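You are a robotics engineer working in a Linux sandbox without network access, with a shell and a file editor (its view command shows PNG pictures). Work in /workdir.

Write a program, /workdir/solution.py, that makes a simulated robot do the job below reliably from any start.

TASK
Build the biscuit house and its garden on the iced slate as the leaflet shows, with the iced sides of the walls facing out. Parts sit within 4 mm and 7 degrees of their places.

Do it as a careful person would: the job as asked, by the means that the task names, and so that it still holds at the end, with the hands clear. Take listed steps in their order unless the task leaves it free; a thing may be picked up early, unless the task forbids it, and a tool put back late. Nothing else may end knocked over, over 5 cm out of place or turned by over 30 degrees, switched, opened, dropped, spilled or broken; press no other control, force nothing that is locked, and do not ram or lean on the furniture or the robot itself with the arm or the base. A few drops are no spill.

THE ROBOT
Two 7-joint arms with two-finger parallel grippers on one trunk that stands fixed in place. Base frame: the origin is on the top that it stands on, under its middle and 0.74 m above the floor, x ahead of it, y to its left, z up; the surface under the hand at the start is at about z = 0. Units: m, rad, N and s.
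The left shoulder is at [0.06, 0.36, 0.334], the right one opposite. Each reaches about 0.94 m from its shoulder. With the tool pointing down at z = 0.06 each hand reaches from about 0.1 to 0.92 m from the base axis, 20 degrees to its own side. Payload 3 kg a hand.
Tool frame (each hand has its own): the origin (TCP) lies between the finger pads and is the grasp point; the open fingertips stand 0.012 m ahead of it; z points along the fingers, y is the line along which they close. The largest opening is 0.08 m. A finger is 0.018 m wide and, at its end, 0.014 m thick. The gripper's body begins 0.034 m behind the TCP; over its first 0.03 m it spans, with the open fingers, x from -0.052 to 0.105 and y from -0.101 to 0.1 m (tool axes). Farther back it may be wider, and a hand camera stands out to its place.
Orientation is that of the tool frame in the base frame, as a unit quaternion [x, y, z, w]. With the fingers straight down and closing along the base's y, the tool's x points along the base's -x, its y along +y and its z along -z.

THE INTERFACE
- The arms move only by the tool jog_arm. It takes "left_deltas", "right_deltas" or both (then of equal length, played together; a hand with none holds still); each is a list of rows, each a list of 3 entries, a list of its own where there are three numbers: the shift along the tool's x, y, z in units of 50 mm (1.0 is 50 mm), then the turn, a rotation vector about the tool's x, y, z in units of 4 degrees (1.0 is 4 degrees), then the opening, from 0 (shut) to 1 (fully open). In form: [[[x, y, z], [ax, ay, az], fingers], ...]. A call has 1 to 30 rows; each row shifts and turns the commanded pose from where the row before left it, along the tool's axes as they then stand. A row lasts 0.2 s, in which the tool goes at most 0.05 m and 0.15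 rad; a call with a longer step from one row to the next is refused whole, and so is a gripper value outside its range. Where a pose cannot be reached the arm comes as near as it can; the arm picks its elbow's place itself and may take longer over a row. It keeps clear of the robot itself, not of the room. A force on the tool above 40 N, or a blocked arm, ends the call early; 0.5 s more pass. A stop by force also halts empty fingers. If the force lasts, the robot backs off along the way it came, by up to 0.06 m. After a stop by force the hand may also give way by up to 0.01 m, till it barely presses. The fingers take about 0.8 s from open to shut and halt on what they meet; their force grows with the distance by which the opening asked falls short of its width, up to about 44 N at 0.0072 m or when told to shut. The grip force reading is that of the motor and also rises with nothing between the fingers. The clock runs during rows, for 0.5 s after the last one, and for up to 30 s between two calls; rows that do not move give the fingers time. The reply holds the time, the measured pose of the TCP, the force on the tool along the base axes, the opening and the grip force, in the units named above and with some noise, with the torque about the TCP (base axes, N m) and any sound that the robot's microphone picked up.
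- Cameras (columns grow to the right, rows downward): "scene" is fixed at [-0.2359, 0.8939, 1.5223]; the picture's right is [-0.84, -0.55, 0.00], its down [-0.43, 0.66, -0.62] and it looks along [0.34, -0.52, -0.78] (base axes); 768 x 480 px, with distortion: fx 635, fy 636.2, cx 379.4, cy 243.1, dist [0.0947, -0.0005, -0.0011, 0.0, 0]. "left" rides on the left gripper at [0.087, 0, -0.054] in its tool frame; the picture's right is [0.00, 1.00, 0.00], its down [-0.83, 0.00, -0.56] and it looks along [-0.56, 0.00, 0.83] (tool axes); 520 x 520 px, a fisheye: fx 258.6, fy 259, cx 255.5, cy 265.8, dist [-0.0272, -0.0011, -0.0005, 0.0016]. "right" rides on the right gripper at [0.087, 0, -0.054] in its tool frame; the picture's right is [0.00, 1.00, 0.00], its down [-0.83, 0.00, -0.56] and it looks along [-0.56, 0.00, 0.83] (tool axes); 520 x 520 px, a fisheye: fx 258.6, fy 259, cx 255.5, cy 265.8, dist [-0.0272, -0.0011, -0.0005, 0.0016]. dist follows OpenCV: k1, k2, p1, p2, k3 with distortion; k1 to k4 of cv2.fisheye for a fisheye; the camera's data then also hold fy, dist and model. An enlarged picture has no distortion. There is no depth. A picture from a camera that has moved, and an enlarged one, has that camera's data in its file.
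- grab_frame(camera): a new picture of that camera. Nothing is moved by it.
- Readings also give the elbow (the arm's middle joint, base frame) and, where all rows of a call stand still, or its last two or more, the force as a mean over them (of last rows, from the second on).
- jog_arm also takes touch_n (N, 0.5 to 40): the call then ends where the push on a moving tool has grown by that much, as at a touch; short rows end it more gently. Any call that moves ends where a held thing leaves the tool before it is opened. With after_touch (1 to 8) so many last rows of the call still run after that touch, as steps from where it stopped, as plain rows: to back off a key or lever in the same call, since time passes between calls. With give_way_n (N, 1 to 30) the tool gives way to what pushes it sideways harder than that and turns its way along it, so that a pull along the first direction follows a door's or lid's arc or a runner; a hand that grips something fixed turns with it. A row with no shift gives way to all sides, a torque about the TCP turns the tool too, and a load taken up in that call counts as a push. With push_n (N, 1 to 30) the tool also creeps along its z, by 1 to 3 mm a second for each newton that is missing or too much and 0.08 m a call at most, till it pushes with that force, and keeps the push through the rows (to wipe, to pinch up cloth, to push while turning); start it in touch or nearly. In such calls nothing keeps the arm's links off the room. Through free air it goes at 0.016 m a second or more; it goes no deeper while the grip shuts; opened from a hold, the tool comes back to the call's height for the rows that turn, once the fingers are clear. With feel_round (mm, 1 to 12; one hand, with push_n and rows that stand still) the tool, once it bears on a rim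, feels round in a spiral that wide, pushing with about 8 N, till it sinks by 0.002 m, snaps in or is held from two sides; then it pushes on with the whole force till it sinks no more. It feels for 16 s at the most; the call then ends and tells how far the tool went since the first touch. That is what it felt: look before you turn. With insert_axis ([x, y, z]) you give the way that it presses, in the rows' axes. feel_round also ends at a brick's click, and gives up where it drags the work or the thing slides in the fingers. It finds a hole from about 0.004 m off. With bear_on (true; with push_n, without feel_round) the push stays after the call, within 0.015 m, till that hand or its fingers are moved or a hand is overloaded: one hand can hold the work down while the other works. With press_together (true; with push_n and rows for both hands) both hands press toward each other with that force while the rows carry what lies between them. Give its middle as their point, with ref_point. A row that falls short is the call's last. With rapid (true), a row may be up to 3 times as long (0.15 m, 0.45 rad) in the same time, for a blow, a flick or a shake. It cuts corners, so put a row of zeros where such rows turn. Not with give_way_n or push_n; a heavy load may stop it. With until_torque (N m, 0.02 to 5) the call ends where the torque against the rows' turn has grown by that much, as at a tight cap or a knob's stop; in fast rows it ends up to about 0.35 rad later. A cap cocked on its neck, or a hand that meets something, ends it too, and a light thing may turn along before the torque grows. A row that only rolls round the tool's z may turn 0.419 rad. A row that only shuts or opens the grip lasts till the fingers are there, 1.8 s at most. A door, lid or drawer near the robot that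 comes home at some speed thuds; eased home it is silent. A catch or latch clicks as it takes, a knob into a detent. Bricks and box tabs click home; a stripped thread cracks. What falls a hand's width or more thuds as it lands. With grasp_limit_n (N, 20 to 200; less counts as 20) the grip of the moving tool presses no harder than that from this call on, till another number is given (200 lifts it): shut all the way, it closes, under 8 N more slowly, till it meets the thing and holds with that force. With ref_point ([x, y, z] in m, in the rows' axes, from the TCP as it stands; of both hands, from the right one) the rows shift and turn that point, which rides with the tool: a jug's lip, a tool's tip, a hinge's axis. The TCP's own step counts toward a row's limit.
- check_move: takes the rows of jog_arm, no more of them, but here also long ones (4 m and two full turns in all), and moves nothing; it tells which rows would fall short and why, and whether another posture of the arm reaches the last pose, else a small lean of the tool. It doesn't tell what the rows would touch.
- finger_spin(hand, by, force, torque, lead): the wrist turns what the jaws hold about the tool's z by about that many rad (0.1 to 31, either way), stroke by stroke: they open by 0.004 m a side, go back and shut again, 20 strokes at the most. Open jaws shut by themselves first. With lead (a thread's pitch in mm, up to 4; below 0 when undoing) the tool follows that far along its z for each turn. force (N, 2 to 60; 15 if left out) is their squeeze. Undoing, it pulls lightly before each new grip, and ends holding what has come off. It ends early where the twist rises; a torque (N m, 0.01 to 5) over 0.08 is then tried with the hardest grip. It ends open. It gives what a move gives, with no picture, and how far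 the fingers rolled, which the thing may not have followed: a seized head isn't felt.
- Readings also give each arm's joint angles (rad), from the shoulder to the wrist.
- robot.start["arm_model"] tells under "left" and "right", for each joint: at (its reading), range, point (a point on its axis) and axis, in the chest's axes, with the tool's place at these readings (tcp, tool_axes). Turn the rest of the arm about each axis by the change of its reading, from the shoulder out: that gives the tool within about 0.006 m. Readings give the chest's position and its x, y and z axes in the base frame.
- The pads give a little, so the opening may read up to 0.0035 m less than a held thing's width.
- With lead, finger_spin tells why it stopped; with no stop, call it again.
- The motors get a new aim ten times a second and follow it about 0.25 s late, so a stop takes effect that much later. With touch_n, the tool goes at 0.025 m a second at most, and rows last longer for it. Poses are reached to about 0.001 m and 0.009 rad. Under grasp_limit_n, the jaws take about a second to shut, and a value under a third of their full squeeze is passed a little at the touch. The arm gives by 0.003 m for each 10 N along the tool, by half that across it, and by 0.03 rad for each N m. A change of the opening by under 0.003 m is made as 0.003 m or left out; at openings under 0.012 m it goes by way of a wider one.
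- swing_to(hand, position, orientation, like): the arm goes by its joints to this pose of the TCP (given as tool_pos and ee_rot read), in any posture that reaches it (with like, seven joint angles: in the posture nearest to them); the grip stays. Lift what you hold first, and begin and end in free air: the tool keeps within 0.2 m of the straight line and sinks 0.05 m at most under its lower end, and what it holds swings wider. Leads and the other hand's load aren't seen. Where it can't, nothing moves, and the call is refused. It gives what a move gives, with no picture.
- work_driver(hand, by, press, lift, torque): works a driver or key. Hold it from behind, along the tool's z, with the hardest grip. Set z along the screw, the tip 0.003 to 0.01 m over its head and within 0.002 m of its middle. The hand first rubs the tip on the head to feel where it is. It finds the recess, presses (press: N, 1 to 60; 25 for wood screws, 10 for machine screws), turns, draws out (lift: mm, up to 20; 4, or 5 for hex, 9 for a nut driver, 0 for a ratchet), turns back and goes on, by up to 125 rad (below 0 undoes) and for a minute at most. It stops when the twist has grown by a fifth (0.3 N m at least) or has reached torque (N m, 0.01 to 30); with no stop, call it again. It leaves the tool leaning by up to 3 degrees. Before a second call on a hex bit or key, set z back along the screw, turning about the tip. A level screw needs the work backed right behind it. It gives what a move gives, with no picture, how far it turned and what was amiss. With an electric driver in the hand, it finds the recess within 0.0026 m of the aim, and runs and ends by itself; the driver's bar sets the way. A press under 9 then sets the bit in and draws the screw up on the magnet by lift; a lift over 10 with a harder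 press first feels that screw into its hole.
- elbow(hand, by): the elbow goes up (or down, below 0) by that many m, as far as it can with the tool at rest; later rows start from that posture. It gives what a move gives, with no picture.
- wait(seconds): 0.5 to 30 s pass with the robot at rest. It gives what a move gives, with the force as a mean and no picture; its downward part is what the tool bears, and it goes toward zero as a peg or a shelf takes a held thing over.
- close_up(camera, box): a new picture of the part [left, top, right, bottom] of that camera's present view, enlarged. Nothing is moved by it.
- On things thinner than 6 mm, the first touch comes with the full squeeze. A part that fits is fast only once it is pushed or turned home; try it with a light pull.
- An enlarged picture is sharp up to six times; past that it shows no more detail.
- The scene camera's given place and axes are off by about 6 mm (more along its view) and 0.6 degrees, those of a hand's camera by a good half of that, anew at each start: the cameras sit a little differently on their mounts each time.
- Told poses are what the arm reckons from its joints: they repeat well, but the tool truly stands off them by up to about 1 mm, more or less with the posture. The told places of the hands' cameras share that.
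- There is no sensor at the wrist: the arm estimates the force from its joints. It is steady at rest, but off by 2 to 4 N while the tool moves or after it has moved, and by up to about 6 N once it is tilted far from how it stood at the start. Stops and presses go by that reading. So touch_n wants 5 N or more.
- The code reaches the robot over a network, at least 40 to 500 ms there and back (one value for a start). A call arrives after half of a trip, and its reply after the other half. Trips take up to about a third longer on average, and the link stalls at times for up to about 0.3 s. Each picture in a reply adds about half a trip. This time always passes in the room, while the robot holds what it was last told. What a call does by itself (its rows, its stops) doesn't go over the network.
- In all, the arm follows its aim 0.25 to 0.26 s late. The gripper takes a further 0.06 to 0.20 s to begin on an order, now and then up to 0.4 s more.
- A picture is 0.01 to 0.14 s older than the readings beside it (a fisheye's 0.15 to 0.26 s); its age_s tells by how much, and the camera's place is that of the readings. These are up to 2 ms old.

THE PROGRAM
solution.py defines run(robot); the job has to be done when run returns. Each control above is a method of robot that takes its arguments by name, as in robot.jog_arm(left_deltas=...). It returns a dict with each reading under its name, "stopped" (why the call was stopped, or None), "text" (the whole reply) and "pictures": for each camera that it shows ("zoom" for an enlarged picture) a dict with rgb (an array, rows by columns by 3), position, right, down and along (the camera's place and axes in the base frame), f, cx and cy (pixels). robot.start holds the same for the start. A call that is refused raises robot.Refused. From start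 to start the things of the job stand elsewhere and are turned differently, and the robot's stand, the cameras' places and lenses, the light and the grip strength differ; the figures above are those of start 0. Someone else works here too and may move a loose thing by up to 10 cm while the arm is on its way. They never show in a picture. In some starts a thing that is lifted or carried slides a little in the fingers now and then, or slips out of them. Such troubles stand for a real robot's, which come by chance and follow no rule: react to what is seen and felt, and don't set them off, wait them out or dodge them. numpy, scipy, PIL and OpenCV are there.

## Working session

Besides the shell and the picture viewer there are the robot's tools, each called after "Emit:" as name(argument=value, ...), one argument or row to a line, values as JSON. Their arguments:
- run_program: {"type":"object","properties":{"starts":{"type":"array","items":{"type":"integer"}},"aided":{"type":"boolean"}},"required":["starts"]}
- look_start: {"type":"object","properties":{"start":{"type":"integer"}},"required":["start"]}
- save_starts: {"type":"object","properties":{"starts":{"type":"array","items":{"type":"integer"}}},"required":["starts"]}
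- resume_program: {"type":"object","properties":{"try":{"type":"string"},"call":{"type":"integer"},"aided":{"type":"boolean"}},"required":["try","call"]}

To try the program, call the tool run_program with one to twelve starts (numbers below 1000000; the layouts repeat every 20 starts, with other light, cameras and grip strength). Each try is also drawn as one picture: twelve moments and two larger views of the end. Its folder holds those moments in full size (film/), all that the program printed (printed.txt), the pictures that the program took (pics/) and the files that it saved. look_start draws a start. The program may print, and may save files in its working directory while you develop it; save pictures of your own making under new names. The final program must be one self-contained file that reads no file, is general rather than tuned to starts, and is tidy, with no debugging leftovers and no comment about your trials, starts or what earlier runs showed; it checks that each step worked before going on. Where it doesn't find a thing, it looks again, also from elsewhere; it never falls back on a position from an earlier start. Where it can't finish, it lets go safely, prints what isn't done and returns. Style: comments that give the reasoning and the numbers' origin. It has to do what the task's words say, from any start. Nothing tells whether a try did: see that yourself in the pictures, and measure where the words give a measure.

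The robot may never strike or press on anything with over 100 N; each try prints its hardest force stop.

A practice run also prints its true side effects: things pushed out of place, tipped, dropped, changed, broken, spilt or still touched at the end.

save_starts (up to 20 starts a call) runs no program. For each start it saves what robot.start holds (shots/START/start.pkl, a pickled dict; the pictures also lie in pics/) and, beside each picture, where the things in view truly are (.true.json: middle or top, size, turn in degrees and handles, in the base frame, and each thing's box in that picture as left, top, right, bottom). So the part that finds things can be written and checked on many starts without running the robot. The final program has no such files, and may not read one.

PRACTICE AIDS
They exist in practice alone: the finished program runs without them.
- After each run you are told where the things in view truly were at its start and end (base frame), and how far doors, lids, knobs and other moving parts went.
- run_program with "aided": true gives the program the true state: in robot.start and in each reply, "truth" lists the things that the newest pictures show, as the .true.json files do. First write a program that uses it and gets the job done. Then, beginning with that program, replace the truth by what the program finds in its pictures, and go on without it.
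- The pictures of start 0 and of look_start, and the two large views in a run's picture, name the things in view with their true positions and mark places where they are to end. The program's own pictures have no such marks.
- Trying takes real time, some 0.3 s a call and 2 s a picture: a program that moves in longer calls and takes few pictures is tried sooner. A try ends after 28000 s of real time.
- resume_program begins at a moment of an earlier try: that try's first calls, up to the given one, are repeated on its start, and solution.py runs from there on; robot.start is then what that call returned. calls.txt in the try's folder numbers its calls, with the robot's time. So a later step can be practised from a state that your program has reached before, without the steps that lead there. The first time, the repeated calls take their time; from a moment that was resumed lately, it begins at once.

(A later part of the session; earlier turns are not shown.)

```bash
cd /workdir; cat src/g_parts.py src/d_view.py
```

```text
# ---------------------------------------------------------------- measuring a part

def outline(kind, pose, view):
    """Points, tangents and outward directions of the part's outline in this view, in its own frame."""
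    mesh = kind.mesh
    sight = apply(inv(pose), view.position) - mesh.points
    rim = ((mesh.normals_a * sight).sum(1) > 0) != ((mesh.normals_b * sight).sum(1) > 0)
    return mesh.points[rim], mesh.tangents[rim], (mesh.normals_a + mesh.normals_b)[rim]


def silhouette(kind, pose, view):
    mask = np.zeros(view.rgb.shape[:2], np.uint8)
    corners = view.project(apply(pose, np.concatenate(kind.mesh.faces)))
    corners = np.int32(16 * np.clip(corners, -2000, 2000))
    for face in np.split(corners, np.cumsum([len(f) for f in kind.mesh.faces])[:-1]):
        cv2.fillPoly(mask, [face], 1, shift=4)
    return mask


def match_part(kind, pose, view, reach, solids):
    """Looks for the part's outline within `reach` (m): steps in colour that have its colour inside.
    On a roof it also looks for the piping: bright lines about 2 mm wide."""
    points, tangents, outward = outline(kind, pose, view)
    rim, R, size = len(points), pose[:3, :3].T, view.pixel_size(apply(pose, kind.middle))
    reach = max(1.5, reach / size)
    layers = [np.float32(view.rgb), view.likeness(kind.colours)]
    if kind is ROOF and unit(view.position - pose[:3, 3]) @ pose[:3, 2] > 0.2:
        points, tangents = np.r_[points, ROOF_PIPING[0]], np.r_[tangents, ROOF_PIPING[1]]
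        outward = np.r_[outward, np.cross(ROOF_PIPING[1], Z)]
        fine, broad = (cv2.GaussianBlur(layers[0][..., 2], (0, 0), max(0.5, 0.0005 / size) * k) for k in (1, 3))
        layers.append(fine - broad)
    pixels, normals, offsets, values = profiles(view, np.dstack(layers), apply(pose, points), tangents @ R,
                                                outward @ R, reach)
    own = cv2.blur(values[..., 3], (3, 1))
    inside, outside = np.roll(own, 5, 1), np.roll(own, -5, 1)
    strength = norm(slope(values[..., :3]), axis=2) * inside * (1 - 0.8 * outside) / 2
    strength[rim:] = values[rim:, :, -1] / 3
    seen = view.sees(apply(pose, points), solids)
    seen[:rim] &= sample(silhouette(kind, pose, view), pixels + 2 * normals)[:rim] == 0
    return Matches(view, pose, points[seen], pixels[seen], normals[seen], offsets, strength[seen], reach)


def refine(kind, pose, views, spreads, solids, frame=None):
    """Fits the part's outline in all views; gives its pose and how well they agree with it.
    `spreads` are the shifts and turns to be expected in `frame` (by default at the part's middle)."""
    frame = pose @ shift(*kind.middle) if frame is None else frame
    in_frame, spreads = inv(frame) @ pose, np.array(spreads)
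    six = best_guess([match_part(kind, pose, view, 0.007, solids) for view in views],
                     lambda six: [frame @ nudge(six) @ in_frame] * len(views), spreads)
    for reach in (0.002, 0.0013, 0.001):
        matches = [match_part(kind, frame @ nudge(six) @ in_frame, view, reach, solids) for view in views]
        six = solve(lambda six: np.concatenate([softened(m.misses(frame @ nudge(six) @ in_frame)) for m in matches]),
                    spreads, six)
    pose = frame @ nudge(six) @ in_frame
    return pose, agreement(matches, pose)


def search(kind, poses, shifts, views, solids):
    """Tries each pose at each shift. Gives the best score and pose; a score of 1 means the part's
    colour all along the inside of its outline and nowhere outside."""
    scores, counts = np.zeros((len(poses), len(shifts))), np.zeros((len(poses), 1))
    for view in views:
        middle = apply(poses[0], kind.middle)
        size = view.pixel_size(middle)
        image = cv2.GaussianBlur(view.likeness(kind.colours), (0, 0), max(0.7, 0.001 / size))
        moves = (view.project(middle + shifts) - view.project(middle))[:, None]
        for i, pose in enumerate(poses):
            edge = outline(kind, pose, view)
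            points, tangents, outward = (a[::len(a) // 50 + 1] @ pose[:3, :3].T for a in edge)
            pixels, normals = edge_normals(view, points + pose[:3, 3], tangents, outward)
            seen = view.is_open(pixels) & ~solids.hide(view.position, points + pose[:3, 3])
            pixels, across = pixels[seen] + moves, max(1.5, 0.002 / size) * normals[seen]
            scores[i] += (sample(image, pixels - across) - sample(image, pixels + across)).sum(1)
            counts[i] += seen.sum()
    scores /= np.maximum(counts, 20)
    i, j = np.unravel_index(scores.argmax(), scores.shape)
    return scores[i, j], shift(*shifts[j]) @ poses[i]


def lattice(*axes):
    return np.stack(np.meshgrid(*axes), -1).reshape(-1, 3)


def disc(middle, radius):
    return middle + radius * np.array([X, Y, -X, -Y])


def steps(half, step):
    return np.arange(-half, half + step / 2, step)


def quality(kind, pose, agreed, views, solids):
    """0.4 to 0.7 for a part where it is, under 0.3 for any other fit."""
    return agreed * search(kind, [pose], np.zeros((1, 3)), views, solids)[0]


# ---------------------------------------------------------------- finding things on the bench

def evidence(views, colours, height, known=()):
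    """How well all views agree that these colours lie at this height over each spot of the bench.
    A view counts by the number of its pixels there, and not where it shows a known part."""
    total = weights = 0.0
    for view in views:
        unexplained = 1 - sum((silhouette(part.kind, part.pose, view) for part in known), np.uint8(0)).clip(0, 1)
        image = np.dstack(np.broadcast_arrays(view.likeness(colours), np.float32(unexplained)))
        values, seen = from_above(view, image, height)
        weight = seen * values[..., 1] * (view.lens.focal[0] / ((BENCH - view.position) ** 2).sum(2)) ** 2
        total, weights = total + weight * np.log(0.15 + 0.85 * values[..., 0]), weights + weight
    return np.where(weights > 1, (np.exp(total / np.maximum(weights, 1)) - 0.15) / 0.85, 0)


def likely_spots(kind, image, area, count):
    """The poses at which the part's footprint fits that evidence best."""
    def pattern(x, y):
        distance = kind.solids.distance(np.dstack([x, y, 0 * x + kind.slice]))
        inside, ring = distance < 0.0005, (distance > 0.004) & (distance < 0.010)
        return inside / inside.sum() - ring / ring.sum()

    turns = [0.0] if len(kind.turns) > 2 else np.radians(np.arange(0, 180, 4))
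    scores, yaws = match_pattern(image, pattern, turns, kind.radius + 0.012)
    scores[~area], spots = 0, []
    while len(spots) < count and scores.max() > 0.1:
        spots.append(best_spot(scores, yaws))
        scores[kind.solids.at(spots[-1]).distance(BENCH + kind.slice * Z) < 0.012] = 0
    return spots


def slightly_turned(kind, pose):
    degrees = [0] if kind.is_round else [0, -15, 15, 30] if kind in STARS else [0, -3, 3, -6, 6]
    return [pose @ turn(radians(angle) * Z) for angle in degrees]


def stances_at(kind, spot, at_step):
    """The ways the part may rest at a spot, as lists of poses: upright first; then, for a loose
    part, lying on its side or (a star) leaning on a board's edge."""
    upright = slightly_turned(kind, raised(spot, kind.rest))
    if not kind.is_loose or kind in STARS and not at_step:
        return [upright]
    if kind.is_round:
        lying = shift(z=kind.mesh.points[:, 0].max()) @ ALONG_X @ shift(*-kind.middle)
        return [upright, [spot @ turn(yaw * Z) @ lying for yaw in around(12)]]
    leaning = [spot @ turn(a * Z) @ shift(z=0.005) @ turn(0.35 * Y) @ turn(-a * Z) for a in around(6)]
    return [upright, [pose for lean in leaning for pose in slightly_turned(kind, lean)]]


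def examine(kind, stances, views, solids):
    """The best fit of this kind of part near any of these stances, as (quality, pose)."""
    middle = apply(stances[0][0], kind.slice * Z)
    views = sorted((v for v in views if v.sees(middle[None])[0]), key=lambda v: v.pixel_size(middle))[:5]
    solids = solids.near(middle, 0.15)
    shifts = lattice(steps(0.009, 0.003), steps(0.009, 0.003), [0])
    best = 0.0, stances[0][0]
    for rank, poses in enumerate(stances if views else []):
        score, pose = search(kind, poses, shifts, views, solids + kind.rack.at(poses[0]))
        for _ in range(0 if kind.is_loose else 2):      # a long part's spot may be far off along it
            score, pose = search(kind, slightly_turned(kind, pose), shifts, views, solids + kind.rack.at(pose))
        if score > max(0.12, 0.8 * best[0]):
            lift, tilt = (0.0005, 0.02) if pose[2, 2] > 0.999 else (0.005, 0.2)
            pose, agreed = refine(kind, pose, views, [0.005, 0.005, lift, tilt, tilt, 0.1], solids + kind.rack.at(pose))
            rating = quality(kind, pose, agreed, views, solids + kind.rack.at(pose)) * (0.9 if rank else 1)
            best = max(best, (rating, pose), key=lambda fit: fit[0])
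    return best


def decoration(part, views, solids):
    """The shares of icing and of red on a biscuit's front (first row) and back."""
    x, z = np.meshgrid(steps(0.03, 0.001), np.arange(0.014, 0.046, 0.001))
    shares = []
    for side in (-1, 1):
        points = apply(part.pose, np.c_[x.ravel(), np.full(x.size, side * 0.004), z.ravel()])
        totals = np.array([0, 0, 100.0])
        for view in views:
            facing = unit(view.position - part.middle) @ part.pose[:3, 1] * side
            if facing > 0.15:
                pixels = view.project(points[view.sees(points, solids)])
                weight = facing * (0.001 / view.pixel_size(part.middle)) ** 2
                totals += weight * np.array([sample(view.likeness("sugar"), pixels).sum(),
                                             sample(view.likeness("red"), pixels).sum(), len(pixels)])
        shares.append(totals[:2] / totals[2])
    return np.array(shares)


def find_boards(views):
    """The two boards that the parts come on, by their paler wood."""
    def pattern(x, y):
        inside = within(x, y, BOARD_HALF) & ~within(x, y, BOARD_HALF, -0.015)
        band = within(x, y, BOARD_HALF, 0.015) & ~within(x, y, BOARD_HALF)
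        return inside / inside.sum() - band / band.sum()

    paler = evidence(views, "board", BOARD_TOP) - evidence(views, "table", BOARD_TOP)
    scores, yaws = match_pattern(paler, pattern, np.radians(np.arange(0, 180, 1.5)), 0.215)
    return [best_spot(np.where(side * BENCH[..., 1] > 0, scores, -1), yaws) for side in (1, -1)]


def find_table_edges(views, boards):
    """The y at which the table's wood ends, going outwards from the left and from the right board."""
    xs, ys = BENCH[:, 0, 0], BENCH[0, :, 1]
    is_wood = np.median(evidence(views, "table board wafer biscuit", 0.0)[(0.15 < xs) & (xs < 0.5)], 0) > 0.25
    return [side * np.min(side * ys[~is_wood & (side * (ys - board[1, 3]) > BOARD_HALF[1] + 0.03)], initial=0.66)
            for side, board in zip((1, -1), boards)]


# ---------------------------------------------------------------- what stands where

class Part:
    def __init__(self, kind, pose):
        self.kind, self.pose = kind, pose
        self.place = None       # set once it sits in its place on the slate

    @property
    def middle(self):
        return apply(self.pose, self.kind.middle)

    @property
    def solids(self):
        return self.kind.solids.at(self.pose)

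    @property
    def is_upright(self):
        return self.pose[2, 2] > math.cos(radians(4))

    def rest_at(self, pose, floor):
        """Takes a measured pose. A tilt of a few degrees is noise or play in a rack, and so are a few
        millimetres between it and the floor. A round part's own turn means nothing: one that lies
        gets a level y axis, to be gripped along it."""
        self.pose = pose
        if self.is_upright:
            self.pose = planar(*self.middle, yaw_of(pose)) @ shift(*-self.kind.middle)
        elif self.kind.is_round:
            self.pose = pose @ turn(math.atan2(pose[2, 1], pose[2, 0]) * Z)
        over = apply(self.pose, self.kind.mesh.points)[:, 2].min() - floor
        for height in (0.0, self.kind.rest):
            if abs(over - height) < 0.003:
                self.pose = raised(self.pose, height - over)
                break


def furniture(far, right):
    """The fixed things round the bench, measured from the boards' far edge and the table's right one."""
    return union([
        box((-1, 1), (-1, -0.009), (0, 0.109)), box((-1, 1), (-1, -0.07), (0, 0.28)),     # counter, things on it
        box((0.20, 1), (-1, 0.17), (0, 2)),                                               # wall
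        box((0, 1), (-1, 0), (0.54, 2)), box((0.06, 1), (-1, -0.05), (0.42, 2)),          # shelves, brackets
        box((0.045, 0.25), (0.10, 0.32), (0, 0.045)),                                     # cloth
        box((0.010, 0.25), (0.32, 0.62), (0, 0.085)),                                     # basket
        box((0, 0.1), (0.62, 1.07), (0, 0.305)).at(shift(0.035) @ turn(radians(31) * Y))  # leaflet
    ]).at(shift(far, right))


class Scene:
    """All that is known to stand on and round the bench."""

    def __init__(self, arms):
        self.columns = MAST + union(post(0.085, (0, 0.4)).at(shift(*arm.kinematics.shoulder[:2])) for arm in arms)
        self.slate, self.boards, self.racks, self.parts = None, [], Solids(), []
        self.area = np.ones(BENCH.shape[:2], bool)
        # Until the bench has been seen, the hands stay high and away from its far side and its right.
        self.room = union([box((0, 1.2), 1.2, (-0.1, 0.13)), box((0.58, 1.2), 1.2, (0, 0.27)),
                           box(1.2, (-1.2, -0.54), (0, 0.28)), box((0.65, 1.2), (-1.2, -0.30), (0, 2)),
                           box((0.45, 1.2), (-1.2, -0.50), (0.54, 2))])

    def read_bench(self, views):
        self.boards = find_boards(views)
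        left, right = find_table_edges(views, self.boards)
        self.room = furniture(max(board[0, 3] for board in self.boards) + BOARD_HALF[0], right)
        self.area = ((self.room + self.columns).distance(BENCH + 0.02 * Z) > 0) & (BENCH[..., 1] < left)
        self.room += box(1.2, 1.2, (-0.1, 0))

    def set_slate(self, pose):
        """What is built moves with the slate."""
        for part in self.parts:
            if part.place:
                part.pose = pose @ inv(self.slate) @ part.pose
        self.slate = pose

    def solids(self, without=None):
        """Everything but the part in a hand and the one given."""
        return union([self.room, self.racks] + [box(*BOARD_HALF, (0, BOARD_TOP)).at(b) for b in self.boards]
                     + ([] if self.slate is None else [SLATE_SOLIDS.at(self.slate)]) + [self.part_solids(without)])

    def part_solids(self, without=None):
        return union(part.solids for part in self.parts if part is not without)

    def trunk(self):
        """The stick, once it stands in its socket."""
        return next((part for part in self.parts if part.place and part.kind is STICK), None)

    def floor(self, point):
        """The height of table, board or icing under a point."""
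        tops = [BOARD_TOP for board in self.boards if within(*apply(inv(board), point)[:2], BOARD_HALF)]
        return max(tops + [ICING_TOP * within(*apply(inv(self.slate), point)[:2], ICING_HALF)])

    def lay(self, part, pose):
        part.rest_at(pose, self.floor(apply(pose, part.kind.middle)))

    def free_spots(self, part):
        """Level spots on the bench with the most room round them, where both hands work at ease."""
        solids, spots = self.solids(without=part), []
        for point in lattice(np.arange(0.27, 0.47, 0.02), np.arange(-0.42, 0.43, 0.02), [0.0]):
            floors = {self.floor(p) for p in disc(point, part.kind.radius + 0.015)}
            point[2] = max(floors)
            things = solids.only(solids.poses[:, 2, 3] + solids.halves[:, 2] > point[2] + 0.002)
            low, high = things.distance(point + np.outer([0.004, 0.06], Z))
            if len(floors) == 1 and point[2] < ICING_TOP and low > part.kind.radius + 0.015:
                spots.append((min(low, 0.07) + min(high, 0.15), tuple(point)))
        best = []
        for _, point in sorted(spots, reverse=True):
            if all(math.dist(point, other) > 0.07 for other in best):
                best.append(point)
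        return best

    def likely_stances(self, kinds, views):
        """Where the colours seen on the bench suggest these parts, as (kind, stances)."""
        maps = {}
        for kind in dict.fromkeys(kinds):
            key = kind.colours, kind.slice + kind.rest + (BOARD_TOP / 2 if kind.is_loose else BOARD_TOP)
            if key not in maps:
                maps[key] = evidence(views, *key, [p for p in self.parts if p.kind.colours == kind.colours])
            # Any dark speck resembles the thin stick, while nothing else is as green as a star.
            count = sum(k.colours == kind.colours for k in kinds) + (15 if kind is STICK else 1 if kind in STARS else 3)
            for spot in likely_spots(kind, maps[key], self.area, count):
                at_step = len({self.floor(p) for p in disc(spot[:3, 3], kind.radius + 0.006)}) > 1
                yield kind, stances_at(kind, raised(spot, self.floor(spot[:3, 3])), at_step)

    def find(self, kinds, candidates, views, least):
        """Adds as many of these parts as it finds with at least this quality; a kind may come twice.
        The best fits choose first, so that no wall is taken for a piece of a gable, nor a small
        star for a large one."""
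        taken = self.part_solids()
        fits = [(*examine(kind, stances, views, taken), kind) for kind, stances in candidates if kind in kinds]
        found, missing = [], list(kinds)
        for rating, pose, kind in sorted(fits, key=lambda fit: -fit[0]):
            part = Part(kind, pose)
            is_new = kind in missing and self.part_solids(self.trunk()).distance(part.middle) > 0.003
            note("fit", kind.name, round(rating, 2), pose[:3, 3].round(4), is_new and rating > least)
            if is_new and rating > least:
                self.lay(part, pose)
                found.append(part)
                missing.remove(kind)
                self.parts.append(part)
                if self.floor(part.middle) == BOARD_TOP and part.is_upright:
                    self.racks += kind.rack.at(part.pose)
        return found

# ---------------------------------------------------------------- pictures

IMAGE_CIRCLE = 270      # px; the fisheye's picture is black beyond about 285
FISHEYE_OFFSET = (-0.4, -0.13)      # px; by this much it differs from its own enlargements

# Colours with the icing taken as white: log(R/G), log(G/B) and log(G), then the spread of each.
# They were measured on the parts and the bench under several lights, and hardly differ between those.
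COLOURS = {"biscuit": ((0.44, 0.49, -0.8), (0.06, 0.08, 0.5)),
           "wafer": ((0.22, 0.47, -0.4), (0.05, 0.05, 0.4)),
           "chocolate": ((0.28, 0.14, -1.4), (0.085, 0.095, 0.35)),
           "green": ((-0.22, 0.67, -0.7), (0.08, 0.16, 0.6)),
           "meringue": ((0.08, 0.53, -0.4), (0.04, 0.09, 0.5)),
           "sugar": ((0.02, 0.04, -0.3), (0.07, 0.06, 0.45)),
           "red": ((1.0, -0.02, -1.2), (0.3, 0.12, 0.6)),
           "board": ((0.155, 0.28, -0.5), (0.035, 0.04, 0.5)),
           "table": ((0.24, 0.33, -0.6), (0.035, 0.045, 0.5))}


class Lens:
    """A hand camera's projection: the fisheye, or the plain pinhole of an enlarged picture."""

    def __init__(self, picture):
        self.focal = np.array([picture["f"], picture.get("fy", picture["f"])])
        self.centre = np.array([picture["cx"], picture["cy"]])
        self.size = np.array(picture["rgb"].shape[1::-1])
        self.bend = None
        if picture.get("model") == "fisheye":
            self.bend = np.r_[picture["dist"][::-1], 1]
            self.centre += FISHEYE_OFFSET

    def project(self, local):
        if self.bend is None:
            return self.centre + self.focal * local[..., :2] / np.maximum(local[..., 2:], 1e-3)
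        side = norm(local[..., :2], axis=-1, keepdims=True) + 1e-12
        angle = np.arctan2(side, local[..., 2:])
        return self.centre + self.focal * local[..., :2] * angle * np.polyval(self.bend, angle ** 2) / side

    def rays(self, pixels):
        flat = (pixels - self.centre) / self.focal
        if self.bend is None:
            return unit(np.concatenate([flat, np.ones_like(flat[..., :1])], -1))
        angle = bent = norm(flat, axis=-1, keepdims=True)
        for _ in range(5):
            angle = bent / np.polyval(self.bend, angle ** 2)
        return np.concatenate([unit(flat) * np.sin(angle), np.cos(angle)], -1)

    def covers(self, pixels, margin=2):
        inside = ((pixels > margin) & (pixels < self.size - 1 - margin)).all(-1)
        return inside if self.bend is None else inside & (norm(pixels - self.centre, axis=-1) < IMAGE_CIRCLE)


def camera_pose(picture):
    T = shift(*picture["position"])
    T[:3, :3] = Rotation.from_matrix(np.c_[picture["right"], picture["down"], picture["along"]]).as_matrix()
    return T


def sample(image, pixels):
    """The image at these pixels, interpolated. (OpenCV takes 32767 points a row at most.)"""
    flat = np.float32(pixels).reshape(-1, 2)
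    rows = np.resize(flat, (len(flat) // 4096 + 1, 4096, 2))
    values = cv2.remap(image, rows, None, cv2.INTER_LINEAR, borderMode=cv2.BORDER_REPLICATE)
    return values.reshape(-1, *image.shape[2:])[:len(flat)].reshape(pixels.shape[:-1] + image.shape[2:])


class View:
    """A picture with its camera, and the robot's own bodies as they stood when it was taken."""

    def __init__(self, picture, eye, robot_bodies):
        self.rgb, self.lens, self.eye, self.robot_bodies = picture["rgb"], Lens(picture), eye, robot_bodies
        self.told = camera_pose(picture)
        self.tool = self.told @ inv(eye.mount)

    @property
    def camera(self):
        return self.told @ self.eye.correction

    @property
    def position(self):
        return self.camera[:3, 3]

    def open_pixels(self):
        """1 where the picture shows the room, 0 where the robot is in the way."""
        coarse = np.stack(np.meshgrid(*(np.arange(2.5, n, 6) for n in self.lens.size)), -1)
        rays = self.lens.rays(coarse.reshape(-1, 2)) @ self.camera[:3, :3].T
        ends = self.position + rays * np.minimum(1, self.position[2] / np.maximum(-rays[:, 2:], 1e-3))
        hidden = self.robot_bodies.hide(self.position, ends, 0.002).reshape(coarse.shape[:2])
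        return np.float32(np.kron(~hidden, np.ones((6, 6))))

    def colour_odds(self):
        """For each colour, how likely each pixel is to be of it rather than of any other."""
        smooth = cv2.GaussianBlur(np.float32(self.rgb), (0, 0), 0.7)
        r, g, b = cv2.split(np.log((smooth + 2) / self.eye.white))
        tints = cv2.merge([r - g, g - b, g])
        burnt = smooth[..., [0, 1, 1]] > 249       # there the true numbers may be any amount higher
        density = {}
        for name, (mean, spread) in COLOURS.items():
            off = (tints - np.float32(mean)) / np.float32(spread)
            off[burnt & (off < 0)] *= 0.3
            density[name] = np.exp(-0.5 * np.einsum("ijk,ijk->ij", off, off)) / np.float32(np.prod(spread))
        total = sum(density.values()) + 15      # the rest: a colour that is none of these
        yellow = density["wafer"] + density["meringue"]
        for name in ("wafer", "meringue"):      # only their red tells these two apart
            density[name] = np.where(burnt[..., 0], yellow, density[name])
        return {name: np.uint8(255 * d / total) for name, d in density.items()}

    def likeness(self, colours):
        return sum(np.float32(self.colour_odds[name]) for name in colours.split()) / 255

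    def project(self, points):
        camera = self.camera
        return self.lens.project((points - camera[:3, 3]) @ camera[:3, :3])

    def is_open(self, pixels):
        return self.lens.covers(pixels) & (sample(self.open_pixels, pixels) > 0.5)

    def pixel_size(self, point):
        """What one pixel measures at that point."""
        return norm(point - self.position) / self.lens.focal[0]

    def sees(self, points, solids=Solids()):
        return self.lens.covers(self.project(points)) & ~(self.robot_bodies + solids).hide(self.position, points)


class Eye:
    """A hand camera: where it is said to sit on the tool, and what calibration adds to that."""

    def __init__(self, picture, tool):
        self.lens, self.mount = Lens(picture), inv(tool) @ camera_pose(picture)
        self.correction = np.eye(4)
        self.white = np.ones(3, np.float32)

    def box_round(self, points, tool):
        """The square of the fisheye's picture that holds these points; 90 px is the sharpest."""
        pixels = self.lens.project(apply(inv(tool @ self.mount @ self.correction), points))
        low, high = pixels.min(0), pixels.max(0)
        half = np.clip((high - low).max() / 2 + 4, 45, self.lens.size.min() / 2)
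        middle = np.clip((low + high) / 2, half, self.lens.size - half)
        return [int(v) for v in np.r_[middle - half, middle + half]]
```

```bash
cd /workdir; cat src/j_looking.py; cat dev/hooks.py dev/dry.py
```

```text
# ---------------------------------------------------------------- looking

SLATE_CORNERS = lattice([-SLATE_HALF[0], SLATE_HALF[0]], [-SLATE_HALF[1], SLATE_HALF[1]], [0, ICING_TOP])
# The directions from which the left hand surveys its half of the bench; the right one mirrors them:
# target x and y, heading and pitch in degrees, distance.
OVERVIEW = (0.33, 0.0, -30, 78, 0.42)
BENCH_VIEWS = [(0.42, 0.27, 0, 58, 0.34), (0.36, 0.30, 90, 68, 0.36), (0.28, 0.40, -175, 72, 0.36),
               (0.38, 0.38, -80, 72, 0.36)]
GOOD_FIT, POOR_FIT = 0.33, 0.2      # see quality()
# What to expect of the slate in a view, given another one: each posture has its own error.
BETWEEN_POSTURES = [0.002, 0.002, 0.001, radians(0.15), radians(0.15), radians(0.3)]
# The pads fix a part along the line on which they close; it may slide and swivel between them.
IN_THE_FINGERS = [0.003, 0.001, 0.002, 0.02, 0.1, 0.04]


def alike(kind):
    """Until their icing has been looked at, the two gables are alike."""
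    return DOOR_GABLE if kind is WINDOW_GABLE else kind


def slate_rims(slate):
    """The piped rims of grooves and sockets, which hide the foot of a part."""
    return SLATE_SOLIDS.at(slate).only(slice(1, None))


def fit_held(kind, pose, pads, own, watched, slate, solids, looseness=1.0):
    """Fits a held part and the slate together, in the holding hand's view and the other one's.
    `slate` is as the other hand sees it. Gives the poses of both as the holding arm reckons, and
    how well the views agree with the part's."""
    spreads = np.array(BETWEEN_POSTURES + IN_THE_FINGERS)
    if kind in STARS:
        spreads[11] = 0.15
    elif kind.colours == "biscuit":     # gripped by its faces, it lies flat on the pads
        spreads[[9, 11]] = 0.004
    spreads[6:] *= looseness
    in_pads, hiding = inv(pads) @ pose, solids + slate_rims(slate)

    def poses(numbers):
        S, P = slate @ nudge(numbers[:6]), pads @ nudge(numbers[6:]) @ in_pads
        return S, P, slate @ inv(S) @ P

    def match(numbers, reach):
        S, P, seen = poses(numbers)
        return [match_slate(own, S, reach, solids + kind.solids.at(P)), match_part(kind, P, own, reach, hiding),
                match_part(kind, seen, watched, reach, hiding)]

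    offset = inv(slate) @ fit_slate(own, slate, solids + kind.solids.at(pose))[0]
    numbers = np.r_[offset[:3, 3], rotvec_of(offset), np.zeros(6)]
    numbers[6:] = best_guess(match(numbers, 0.007)[1:], lambda six: poses(np.r_[numbers[:6], six])[1:], spreads[6:])
    for reach in (0.002, 0.0013, 0.001):
        matches = match(numbers, reach)
        numbers = solve(lambda u: np.concatenate([softened(m.misses(T)) for m, T in zip(matches, poses(u))]),
                        spreads, numbers)
    S, P, seen = poses(numbers)
    note("  held", [(len(m.points), float(round(agreement([m], T), 2))) for m, T in zip(matches, (S, P, seen))],
         (numbers * np.array([1000] * 3 + [57.3] * 3 + [1000] * 3 + [57.3] * 3)).round(1).tolist())
    return S, P, (agreement(matches[1:2], P) + agreement(matches[2:], seen)) / 2


class Lookout:
    """Takes the pictures that tell where things are, and keeps the scene up to date."""

    def __init__(self, arms, pilot):
        self.arms, self.pilot, self.scene = arms, pilot, pilot.scene
        self.is_watched = False

    def aim(self, arm, target, heading, pitch, distance):
        """Brings the camera to see the target from about this direction (in degrees)."""
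        choices = [(abs(turned) / 60 + steeper / 12 + 12 * farther,
                    viewpoint(arm, target, radians(heading + turned), radians(pitch + steeper), distance + farther))
                   for turned in (0, 15, -15, 30, -30, 60, -60) for steeper in (0, 8, 16) for farther in (0, 0.05)]
        arm.open_wide()
        if not self.pilot.go_to_one_of(arm, choices):
            return False
        arm.rest()
        return True

    def overview(self, arm):
        x, y, heading, pitch, distance = OVERVIEW
        if not self.aim(arm, np.array([x, y, 0]), heading * arm.side, pitch, distance):
            raise Trouble("the %s hand can't get over the bench" % arm.hand)
        return arm.snap()

    def bench_views(self, arm, turned=0):
        views = []
        for x, y, heading, pitch, distance in BENCH_VIEWS:
            target = np.array([x, y * arm.side, 0])
            if self.aim(arm, target, (heading + turned) * arm.side, pitch, distance):
                views += [arm.snap(), arm.snap(disc(target, 0.17))]
        return views

    def calibrate(self, arm):
        """Calibrates the arm's camera on the slate; gives its views of the bench. Where the
        close views don't agree, the slate was moved in between, and it starts anew."""
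        for _ in range(3):
            wide = self.overview(arm)
            slate = spot_slate(wide)
            close = [arm.snap(disc(slate[:3, 3], 0.15)) for heading in (-130, -40, 50)
                     if self.aim(arm, slate[:3, 3], heading * arm.side, 76, 0.33)]
            views = [wide] + self.bench_views(arm)
            slate = calibrate(arm.eye, close + views[:1] + views[1::2], slate)
            agreed = [agreement([match_slate(view, slate, 0.0015, Solids())], slate) for view in close]
            note("calibrated", arm.hand, np.round(agreed, 2), slate[:3, 3].round(4), round(math.degrees(yaw_of(slate)), 2))
            if len(agreed) > 1 and min(agreed) > 0.4:
                arm.eye.white, self.scene.slate = white_of(close, slate), slate
                return views
        raise Trouble("the slate was not found")

    def free_arms(self):
        return [arm for arm in self.arms if not arm.load]

    def survey(self, places, views=None):
        """Finds the boards and the parts for these places anew: where they were before, anywhere
        on the bench, fallen into their places, and at last in pictures from other sides."""
        scene = self.scene
        views = views or [view for arm in self.free_arms() for view in self.bench_views(arm)]
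        scene.read_bench(views)
        before = [part for part in scene.parts if not part.place]
        scene.parts = [part for part in scene.parts if part.place]
        missing, found = [alike(place.kind) for place in places], []

        def look(least, candidates=None):
            for part in scene.find(missing, candidates or scene.likely_stances(missing, views), views, least):
                missing.remove(part.kind)
                found.append(part)

        if before:
            look(GOOD_FIT, [(alike(part.kind), [slightly_turned(part.kind, part.pose)]) for part in before])
        look(GOOD_FIT)
        look(0.8 * GOOD_FIT)
        if missing:
            views = views + [view for arm in self.free_arms() for view in self.bench_views(arm, 45)]
            look(0.8 * GOOD_FIT)
            look(POOR_FIT, [(alike(p.kind), [slightly_turned(p.kind, scene.slate @ p.pose)]) for p in places[:3]])
            look(POOR_FIT)
        redness = {part: self.face_out(part, views) for part in found if part.kind in (DOOR_GABLE, WALL)}
        gables = sorted((part for part in redness if part.kind is DOOR_GABLE), key=redness.get)
        wanted = [place.kind for place in places]
        if WINDOW_GABLE in wanted and gables and (DOOR_GABLE not in wanted or redness[gables[0]] < 0.05):
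            gables[0].kind = WINDOW_GABLE

    def face_out(self, part, views):
        """Turns a biscuit's frame so that the icing is on its -y side; gives the share of red there."""
        solids = self.scene.part_solids(part)
        shares = decoration(part, views, solids)
        for side in (1, -1):
            arm = max(self.free_arms(), key=lambda arm: arm.side * part.middle[1])
            if np.ptp(shares.sum(1)) < 0.04 and self.aim(arm, part.middle, math.degrees(yaw_of(part.pose)) + 90 * side,
                                                         50, 0.26):
                views = views + [arm.snap(disc(part.middle, 0.08))]
                shares = decoration(part, views, solids)
        note("icing", part.kind.name, shares.round(2).tolist())
        if shares[1].sum() > shares[0].sum():
            part.pose = part.pose @ turn(pi * Z)
        return shares[:, 1].max()

    def confirm(self, arm, part):
        """Measures a part from just above its grasp; tells whether it is still there."""
        kind = part.kind
        view = arm.snap(apply(part.pose, kind.mesh.points))
        solids = self.scene.part_solids(part) + kind.rack.at(part.pose)
        pose = search(kind, slightly_turned(kind, part.pose), lattice(steps(0.004, 0.002), steps(0.004, 0.002), [0]),
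                      [view], solids)[1]
        tilt = 0.02 if part.is_upright else 0.1
        pose, agreed = refine(kind, pose, [view], [0.002, 0.002, 0.0005, tilt, tilt, 0.1], solids)
        rating = quality(kind, pose, agreed, [view], solids)
        note(" confirm", kind.name, round(rating, 2), round(agreed, 2), show(inv(part.pose) @ pose))
        keep("confirm", kind, pose, [view], solids)
        if rating > POOR_FIT:
            self.scene.lay(part, pose)
        return rating > POOR_FIT

    def post_watcher(self, arm, goal, postures):
        """Brings the other hand's camera to where it sees a part at its goal, and the slate,
        from another side than the holding hand's camera does."""
        watcher, target = arm.other, goal.middle
        tool = arm.kinematics.forward(postures[-1])[0][0]
        own_sight = unit(target - (tool @ arm.eye.mount)[:3, 3])
        hiding = self.scene.part_solids() + arm.bodies(postures[-1]) + MAST
        skin = apply(goal.pose, goal.kind.skin)
        rim = apply(self.scene.slate, slate_edges(Z)[0][::8])
        choices = []
        for heading, pitch, distance in itertools.product(around(18), (22, 30, 40, 52), (0.32, 0.40, 0.50, 0.62)):
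            pose = viewpoint(watcher, target, heading, radians(pitch), distance)
            camera = (pose @ watcher.eye.mount)[:3, 3]
            across = norm(np.cross(own_sight, unit(target - camera)))
            seen = (1 - hiding.hide(camera, skin).mean()) * (1 - hiding.hide(camera, rim).mean())
            cramped = 10 * max(0, 0.2 - pose[0, 3])         # beside the mast
            choices.append((5 * (1 - seen * across) + 3 * distance + abs(pitch - 30) / 100 + cramped, pose))
        watcher.open_wide()
        self.is_watched = self.pilot.go_to_one_of(watcher, choices, union(arm.bodies(joints) for joints in postures))
        note(" watcher", self.is_watched, show(inv(shift(*target)) @ shift(*watcher.pose[:3, 3])))
        watcher.rest()

    def both_views(self, arm, part):
        """The hand's own view and the watcher's, with the slate as the watcher sees it. Where the
        other hand has found no place to watch from, the own camera stands in for it."""
        scene, watcher = self.scene, arm.other if self.is_watched else arm
        watched = watcher.snap(np.r_[apply(scene.slate, SLATE_CORNERS), apply(part.pose, part.kind.skin)])
        slate, agreed = fit_slate(watched, scene.slate, scene.part_solids(part) + part.solids)
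        note("  slate", round(agreed, 2), show(inv(scene.slate) @ slate))
        if agreed < 0.35:
            keep("lost", part.kind, scene.slate, [watched], scene.part_solids(part) + part.solids)
            raise Trouble("the slate is not where it was")
        return arm.snap(), watched, slate

    def gauge(self, arm, is_known=True):
        """Measures where the part sits in the fingers, and where the slate is as this arm reckons.
        Gives both views, brought into line with that. Near its place much of the part is hidden,
        so a grasp that is known already gives way only to a fit that is clearly better."""
        part, kind = arm.load, arm.load.kind
        part.pose, pads = arm.pose @ inv(arm.grasp), arm.pose @ shift(z=PAD_MIDDLE)
        own, watched, seen_slate = self.both_views(arm, part)
        solids = self.scene.part_solids()

        def fit(guess, looseness, best=(None, None, -1)):
            new = fit_held(kind, guess, pads, own, watched, seen_slate, solids, looseness)
            return new if new[2] > best[2] + 0.07 else best

        best = fit(part.pose, 0.25 if is_known else 1)
        if is_known and best[2] < 0.85:
            best = fit(part.pose, 1, best)
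        if best[2] < 0.65:
            # It may have slid, swivelled between the pads or, as a star, turned round its axis.
            poses = [pads @ turn(radians(a) * Y) @ inv(pads) @ part.pose @ turn(radians(b) * Z)
                     for a in range(-30, 31, 6) for b in ((-15, 0, 15, 30) if kind in STARS else (0,))]
            shifts = lattice(steps(0.009, 0.003), [0], np.arange(-0.006, 0.016, 0.003)) @ pads[:3, :3].T
            best = fit(search(kind, poses, shifts, [own, watched], solids + slate_rims(seen_slate))[1], 1, best)
        slate, pose, agreed = best
        watched.told = slate @ inv(seen_slate) @ watched.told
        keep("gauge", kind, pose, [own, watched], solids + slate_rims(slate))
        self.scene.set_slate(slate)
        if agreed > 0.3:
            part.pose, arm.grasp = pose, inv(pose) @ arm.pose
        return [own, watched]

    def remeasure(self, part, place, views):
        """Fits a part at its place; tells whether it is there. Much of it is hidden there, so the fit
        starts from what the place allows: in a slot, a part can only lean."""
        kind, solids = part.kind, self.scene.part_solids(part) + slate_rims(self.scene.slate)
        seat = min((self.scene.slate @ place.pose @ turn(angle * Z) for angle in kind.turns),
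                   key=lambda pose: apart(pose, part.pose)[1])
        spreads = [0.001, 0.0005, 0.0007, 0.04, 0.02, 0.01] if place.is_slot else [0.0015, 0.0015, 0.001, 0.02, 0.02, 0.08]
        pose, agreed = refine(kind, seat, views, spreads, solids, frame=seat @ shift(z=0.005))
        if agreed < 0.8:
            loose = refine(kind, part.pose, views, [0.005] * 3 + [0.1, 0.1, 0.25], solids)
            note("  loose", round(agreed, 2), round(loose[1], 2), show(inv(seat) @ loose[0]))
            pose, agreed = loose if loose[1] > agreed + 0.15 else (pose, agreed)
        note(" remeasure", kind.name, round(agreed, 2), show(inv(seat) @ pose))
        keep("remeasure%d" % (1000 * place.pose[0, 3]), kind, pose, views, solids)
        if agreed > 0.4:
            part.pose = pose
        return agreed > 0.4

    def inspect(self, arm, part, place):
        """Measures a part that this hand has just let go of; tells whether it is there."""
        own, watched, slate = self.both_views(arm, part)
        watched.told = self.scene.slate @ inv(slate) @ watched.told
        return self.remeasure(part, place, [own, watched])

    def slate_views(self):
        """Close views of the slate from several sides, all brought into line with its pose in the
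        scene. If they don't show it where it was, it is looked for from above."""
        scene, arms = self.scene, self.free_arms()
        for _ in range(3):
            fits, corners = [], apply(scene.slate, np.r_[SLATE_CORNERS, SLATE_CORNERS * [0.8, 0.8, 8]])
            for arm, heading in itertools.product(arms, (-130, -40, 30)[:4 - len(arms)]):
                if self.aim(arm, apply(scene.slate, 0.04 * Z), heading * arm.side, 52, 0.33):
                    view = arm.snap(corners)
                    fits.append((view, *fit_slate(view, scene.slate, scene.part_solids())))
            note(" slate views", [round(fit[2], 2) for fit in fits])
            fits = [fit for fit in fits if fit[2] > 0.5]
            if len(fits) > 1:
                scene.set_slate(planar(*np.mean([fit[1][:2, 3] for fit in fits], 0), 0, yaw_of(fits[0][1])))
                for view, slate, _ in fits:
                    view.told = scene.slate @ inv(slate) @ view.told
                return [fit[0] for fit in fits]
            view = self.overview(arms[0])
            scene.set_slate(spot_slate(view))
            scene.set_slate(fit_slate(view, scene.slate, scene.part_solids())[0])
        raise Trouble("the slate was not found")


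# ---- development hooks
import pickle,time,traceback,os
np.set_printoptions(precision=4,suppress=True,linewidth=200)
LOG=open('log.txt','w');CALLS=[0];T0=time.time();CLOCK=[0]
os.makedirs('k',exist_ok=True)
TROUBLES=[0]
def note(*w):
    TROUBLES[0]+=w[0]=='TROUBLE'
    print('%4d'%CALLS[0],*w,file=LOG,flush=True)
def show(T): return '['+' '.join('%.1f'%v for v in np.r_[T[:3,3]*1000,np.degrees(rotvec_of(T))])+']'
def freeze(v): return {k:x for k,x in v.__dict__.items() if k not in('open_pixels','colour_odds')}|{'lens':v.lens.__dict__,'eye':{k:x for k,x in v.eye.__dict__.items() if k!='lens'},'robot_bodies':v.robot_bodies.__dict__,'rgb':cv2.imencode('.png',v.rgb)[1]}
def keep(tag,kind,pose,views,solids):
    pickle.dump((tag,kind.name,pose,[freeze(v) for v in views],solids.__dict__),open('k/%04d_%s_%s.pkl'%(CALLS[0],tag,kind.name.replace(' ','')),'wb'))
TRACE=open('trace.txt','w')
USUAL=('clock','left_','right_','chest','stops so far','left joints allow','right joints allow')
CAP=[5200];MAXT=[4]
class Cap(BaseException): pass
_call=Arm.call
def call(self,control,**a):
    CALLS[0]+=1
    if time.time()-T0>CAP[0] or TROUBLES[0]>MAXT[0]: raise Cap()
    try: r=_call(self,control,**a)
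    except Trouble:
        note('SLIP at',control,self.hand,show(self.pose),'other',show(self.other.pose),'clock',CLOCK[0]);raise
    CLOCK[0]=r.get('clock',CLOCK[0])
    odd=[l for l in r['text'].splitlines() if not l.startswith(USUAL)]
    print(CALLS[0],CLOCK[0],round(time.time()-T0),control,self.hand,show(self.pose),self.joints,a.get('like') and np.array(a['like']),self.gap,r.get(self.hand+'_ft_force'),odd if control not in('close_up','grab_frame') else '',file=TRACE,flush=True)
    if control not in('close_up','grab_frame','check_move') and odd: note('   !!',control,self.hand,' | '.join(odd)[:330],'F',r.get(self.hand+'_ft_force'),'gap',self.gap)
    return r
Arm.call=call
_read=Scene.read_bench
def read_bench(self,views):
    keep('survey',WALL,self.slate,views,self.part_solids());_read(self,views)
Scene.read_bench=read_bench
def all_places(b): return b.places
def dump_state(b):
    s=b.scene;P=all_places(b)
    pickle.dump(dict(eyes=[(a.eye.correction,a.eye.white) for a in b.arms],slate=s.slate,boards=s.boards,racks=s.racks.__dict__,room=s.room.__dict__,area=s.area,joints=[a.joints for a in b.arms],
        parts=[(p.kind.name,p.pose,P.index(p.place) if p.place in P else None) for p in s.parts],done=[p.part is not None for p in P]),open('k/%04d_state.pkl'%CALLS[0],'wb'))
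def load_state(b,f):
    d=pickle.load(open(f,'rb'));s=b.scene;P=all_places(b);K={p.kind.name:p.kind for p in P}
    for a,e in zip(b.arms,d['eyes']):a.eye.correction,a.eye.white=e
    s.slate,s.boards,s.area=d['slate'],d['boards'],d['area'];s.racks=Solids();s.racks.__dict__.update(d['racks']);s.room=Solids();s.room.__dict__.update(d['room'])
    s.parts=[]
    for p,x in zip(P,d['done']):p.part=x or None
    for n,T,i in d['parts']:
        p=Part(K[n],T);s.parts.append(p)
        if i is not None:p.place=P[i];P[i].part=p
    return d
_fill=Builder.fill
def fill(self,place):
    dump_state(self);note('== FILL',place.kind.name,'clock',CLOCK[0],'real',round(time.time()-T0));return _fill(self,place)
Builder.fill=fill
def layout(robot):
    return min(range(20),key=lambda n:norm(np.subtract(pickle.load(open('/workdir/shots/%d/start.pkl'%n,'rb'))['left_tool_pos'],robot.start['left_tool_pos'])))
_run=run
def run(robot):
    note('cwd',os.getcwd(),'layout',int(os.getcwd().split('start')[-1].split('_')[0])%20)
    try:_run(robot)
    except Cap: note('CAP');print('dev cap')
    except Exception: note(traceback.format_exc());print(traceback.format_exc()[-600:])
    note('END real',round(time.time()-T0),'cpu',round(time.process_time()))
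"""Kinematic dry run with perfect vision."""
__name__='x';exec(open('/workdir/dev/t20.py').read())
STAT={};VERB=os.environ.get('V')
def note(*w):
    if w[0] in('no route','TROUBLE','STAGE','DRAG','HANDOVER') or VERB: STAT['log'].append(' '.join(map(str,w)))
    if w[0]=='PLAN' and (w[3]>2.5): STAT['log'].append('%s %s %.1f'%w[1:4])
    if w[0]=='TROUBLE':
        STAT['tr']+=1
        if STAT['tr']>2: raise KeyboardInterrupt
def show(T): return '['+' '.join('%.0f'%v for v in six(T))+']'
def keep(*a):pass
def dcall(self,control,**a):
    b=STAT['b']
    if control=='swing_to':
        q=np.array(a['like']);STAT['sw']+=1;STAT['len']+=np.abs(q-self.joints).max()
        STAT['zmax']=max(STAT['zmax'],self.kinematics.forward(q)[0][0,2,3]);self.joints=q
        self.pose=self.kinematics.forward(q)[0][0]
    if control=='jog_arm':
        for r in a[self.hand+'_deltas']:
            T=self.pose@shift(*np.array(r[0])*ROW_SHIFT)@turn(np.array(r[1])*ROW_TURN)
            if norm(r[0])+norm(r[1])>0:
                q=self.joints
                for _ in range(5):
                    F=self.kinematics.forward(np.r_[[q],q+1e-5*np.eye(7)])[0];e=lambda A,B:np.r_[B[:3,3]-A[:3,3],.2*rotvec_of(B@inv(A))]
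                    J=np.array([e(F[0],f) for f in F[1:]]).T/1e-5;er=e(F[0],T)
                    if norm(er)<1e-4:break
                    q=np.clip(q+J.T@np.linalg.solve(J@J.T+1e-5*np.eye(6),er),self.kinematics.low,self.kinematics.high)
                if norm(er)>.002: STAT['log'].append('!jog unreachable '+self.hand+show(T));break
                self.joints=q
            self.pose=T
        c=clearance(self,self.joints,self.other.bodies())[0];own=self.kinematics.self_clearance(*self.kinematics.forward(self.joints))[0]
        if (c<.015 or own<.025) and not STAT.get('ho'):STAT['log'].append('!near %s %.3f own %.3f'%(self.hand,c,own))
        self.gap=self.opening if self.opening>0 else STAT['w']-.001
    return {'stopped':None,'text':''}
Arm.call=dcall
Arm.snap=lambda *a:None
_grip=Builder.grip
def grip(self,plan,*a,**k): STAT['w']=plan.width;return _grip(self,plan,*a,**k)
Builder.grip=grip
Lookout.confirm=lambda *a:True
def gauge(self,arm,is_known=True):
    if not is_known and not self.is_watched: STAT['log'].append('unwatched '+arm.load.kind.name)
    arm.load.pose=arm.pose@inv(arm.grasp)
Lookout.gauge=gauge
Lookout.inspect=Lookout.remeasure=lambda *a:True
Builder.stick_offset=lambda *a:np.eye(4)
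def slate_views(self):
    n=sum(self.aim(arm,apply(self.scene.slate,.04*Z),h*arm.side,52,.33) for arm,h in itertools.product(self.free_arms(),(-130,-40,30)[:4-len(self.free_arms())]))
    if n<3:STAT['log'].append('slate views %d'%n)
Lookout.slate_views=slate_views
def survey(self,places,views=None):
    n=sum(len(self.bench_views(a)) for a in self.free_arms())
    if n<14:STAT['log'].append('bench views %d'%n)
Lookout.survey=survey
def dry(n,b=None):
    b=b or true_builder(n);STAT.update(b=b,log=[],sw=0,len=0,zmax=0,tr=0);t0=time.time()
    try: b.lookout.survey([]);b.build();b.finish()
    except KeyboardInterrupt:pass
    print(n,'done',sum(p.part is not None for p in b.places),'swings',STAT['sw'],'len %.0f zmax %.2f cpu %.0f |'%(STAT['len'],STAT['zmax'],time.time()-t0),('\n' if VERB else '; ').join(STAT['log'])[:9000 if VERB else 700],flush=True)
if not os.environ.get('LIB'):
    _p=print
    def print(*a,**k):
        if not str(a[0]).startswith(('Looking','Not done')):_p(*a,**k)
    for n in map(int,sys.argv[1:]): dry(n)
```

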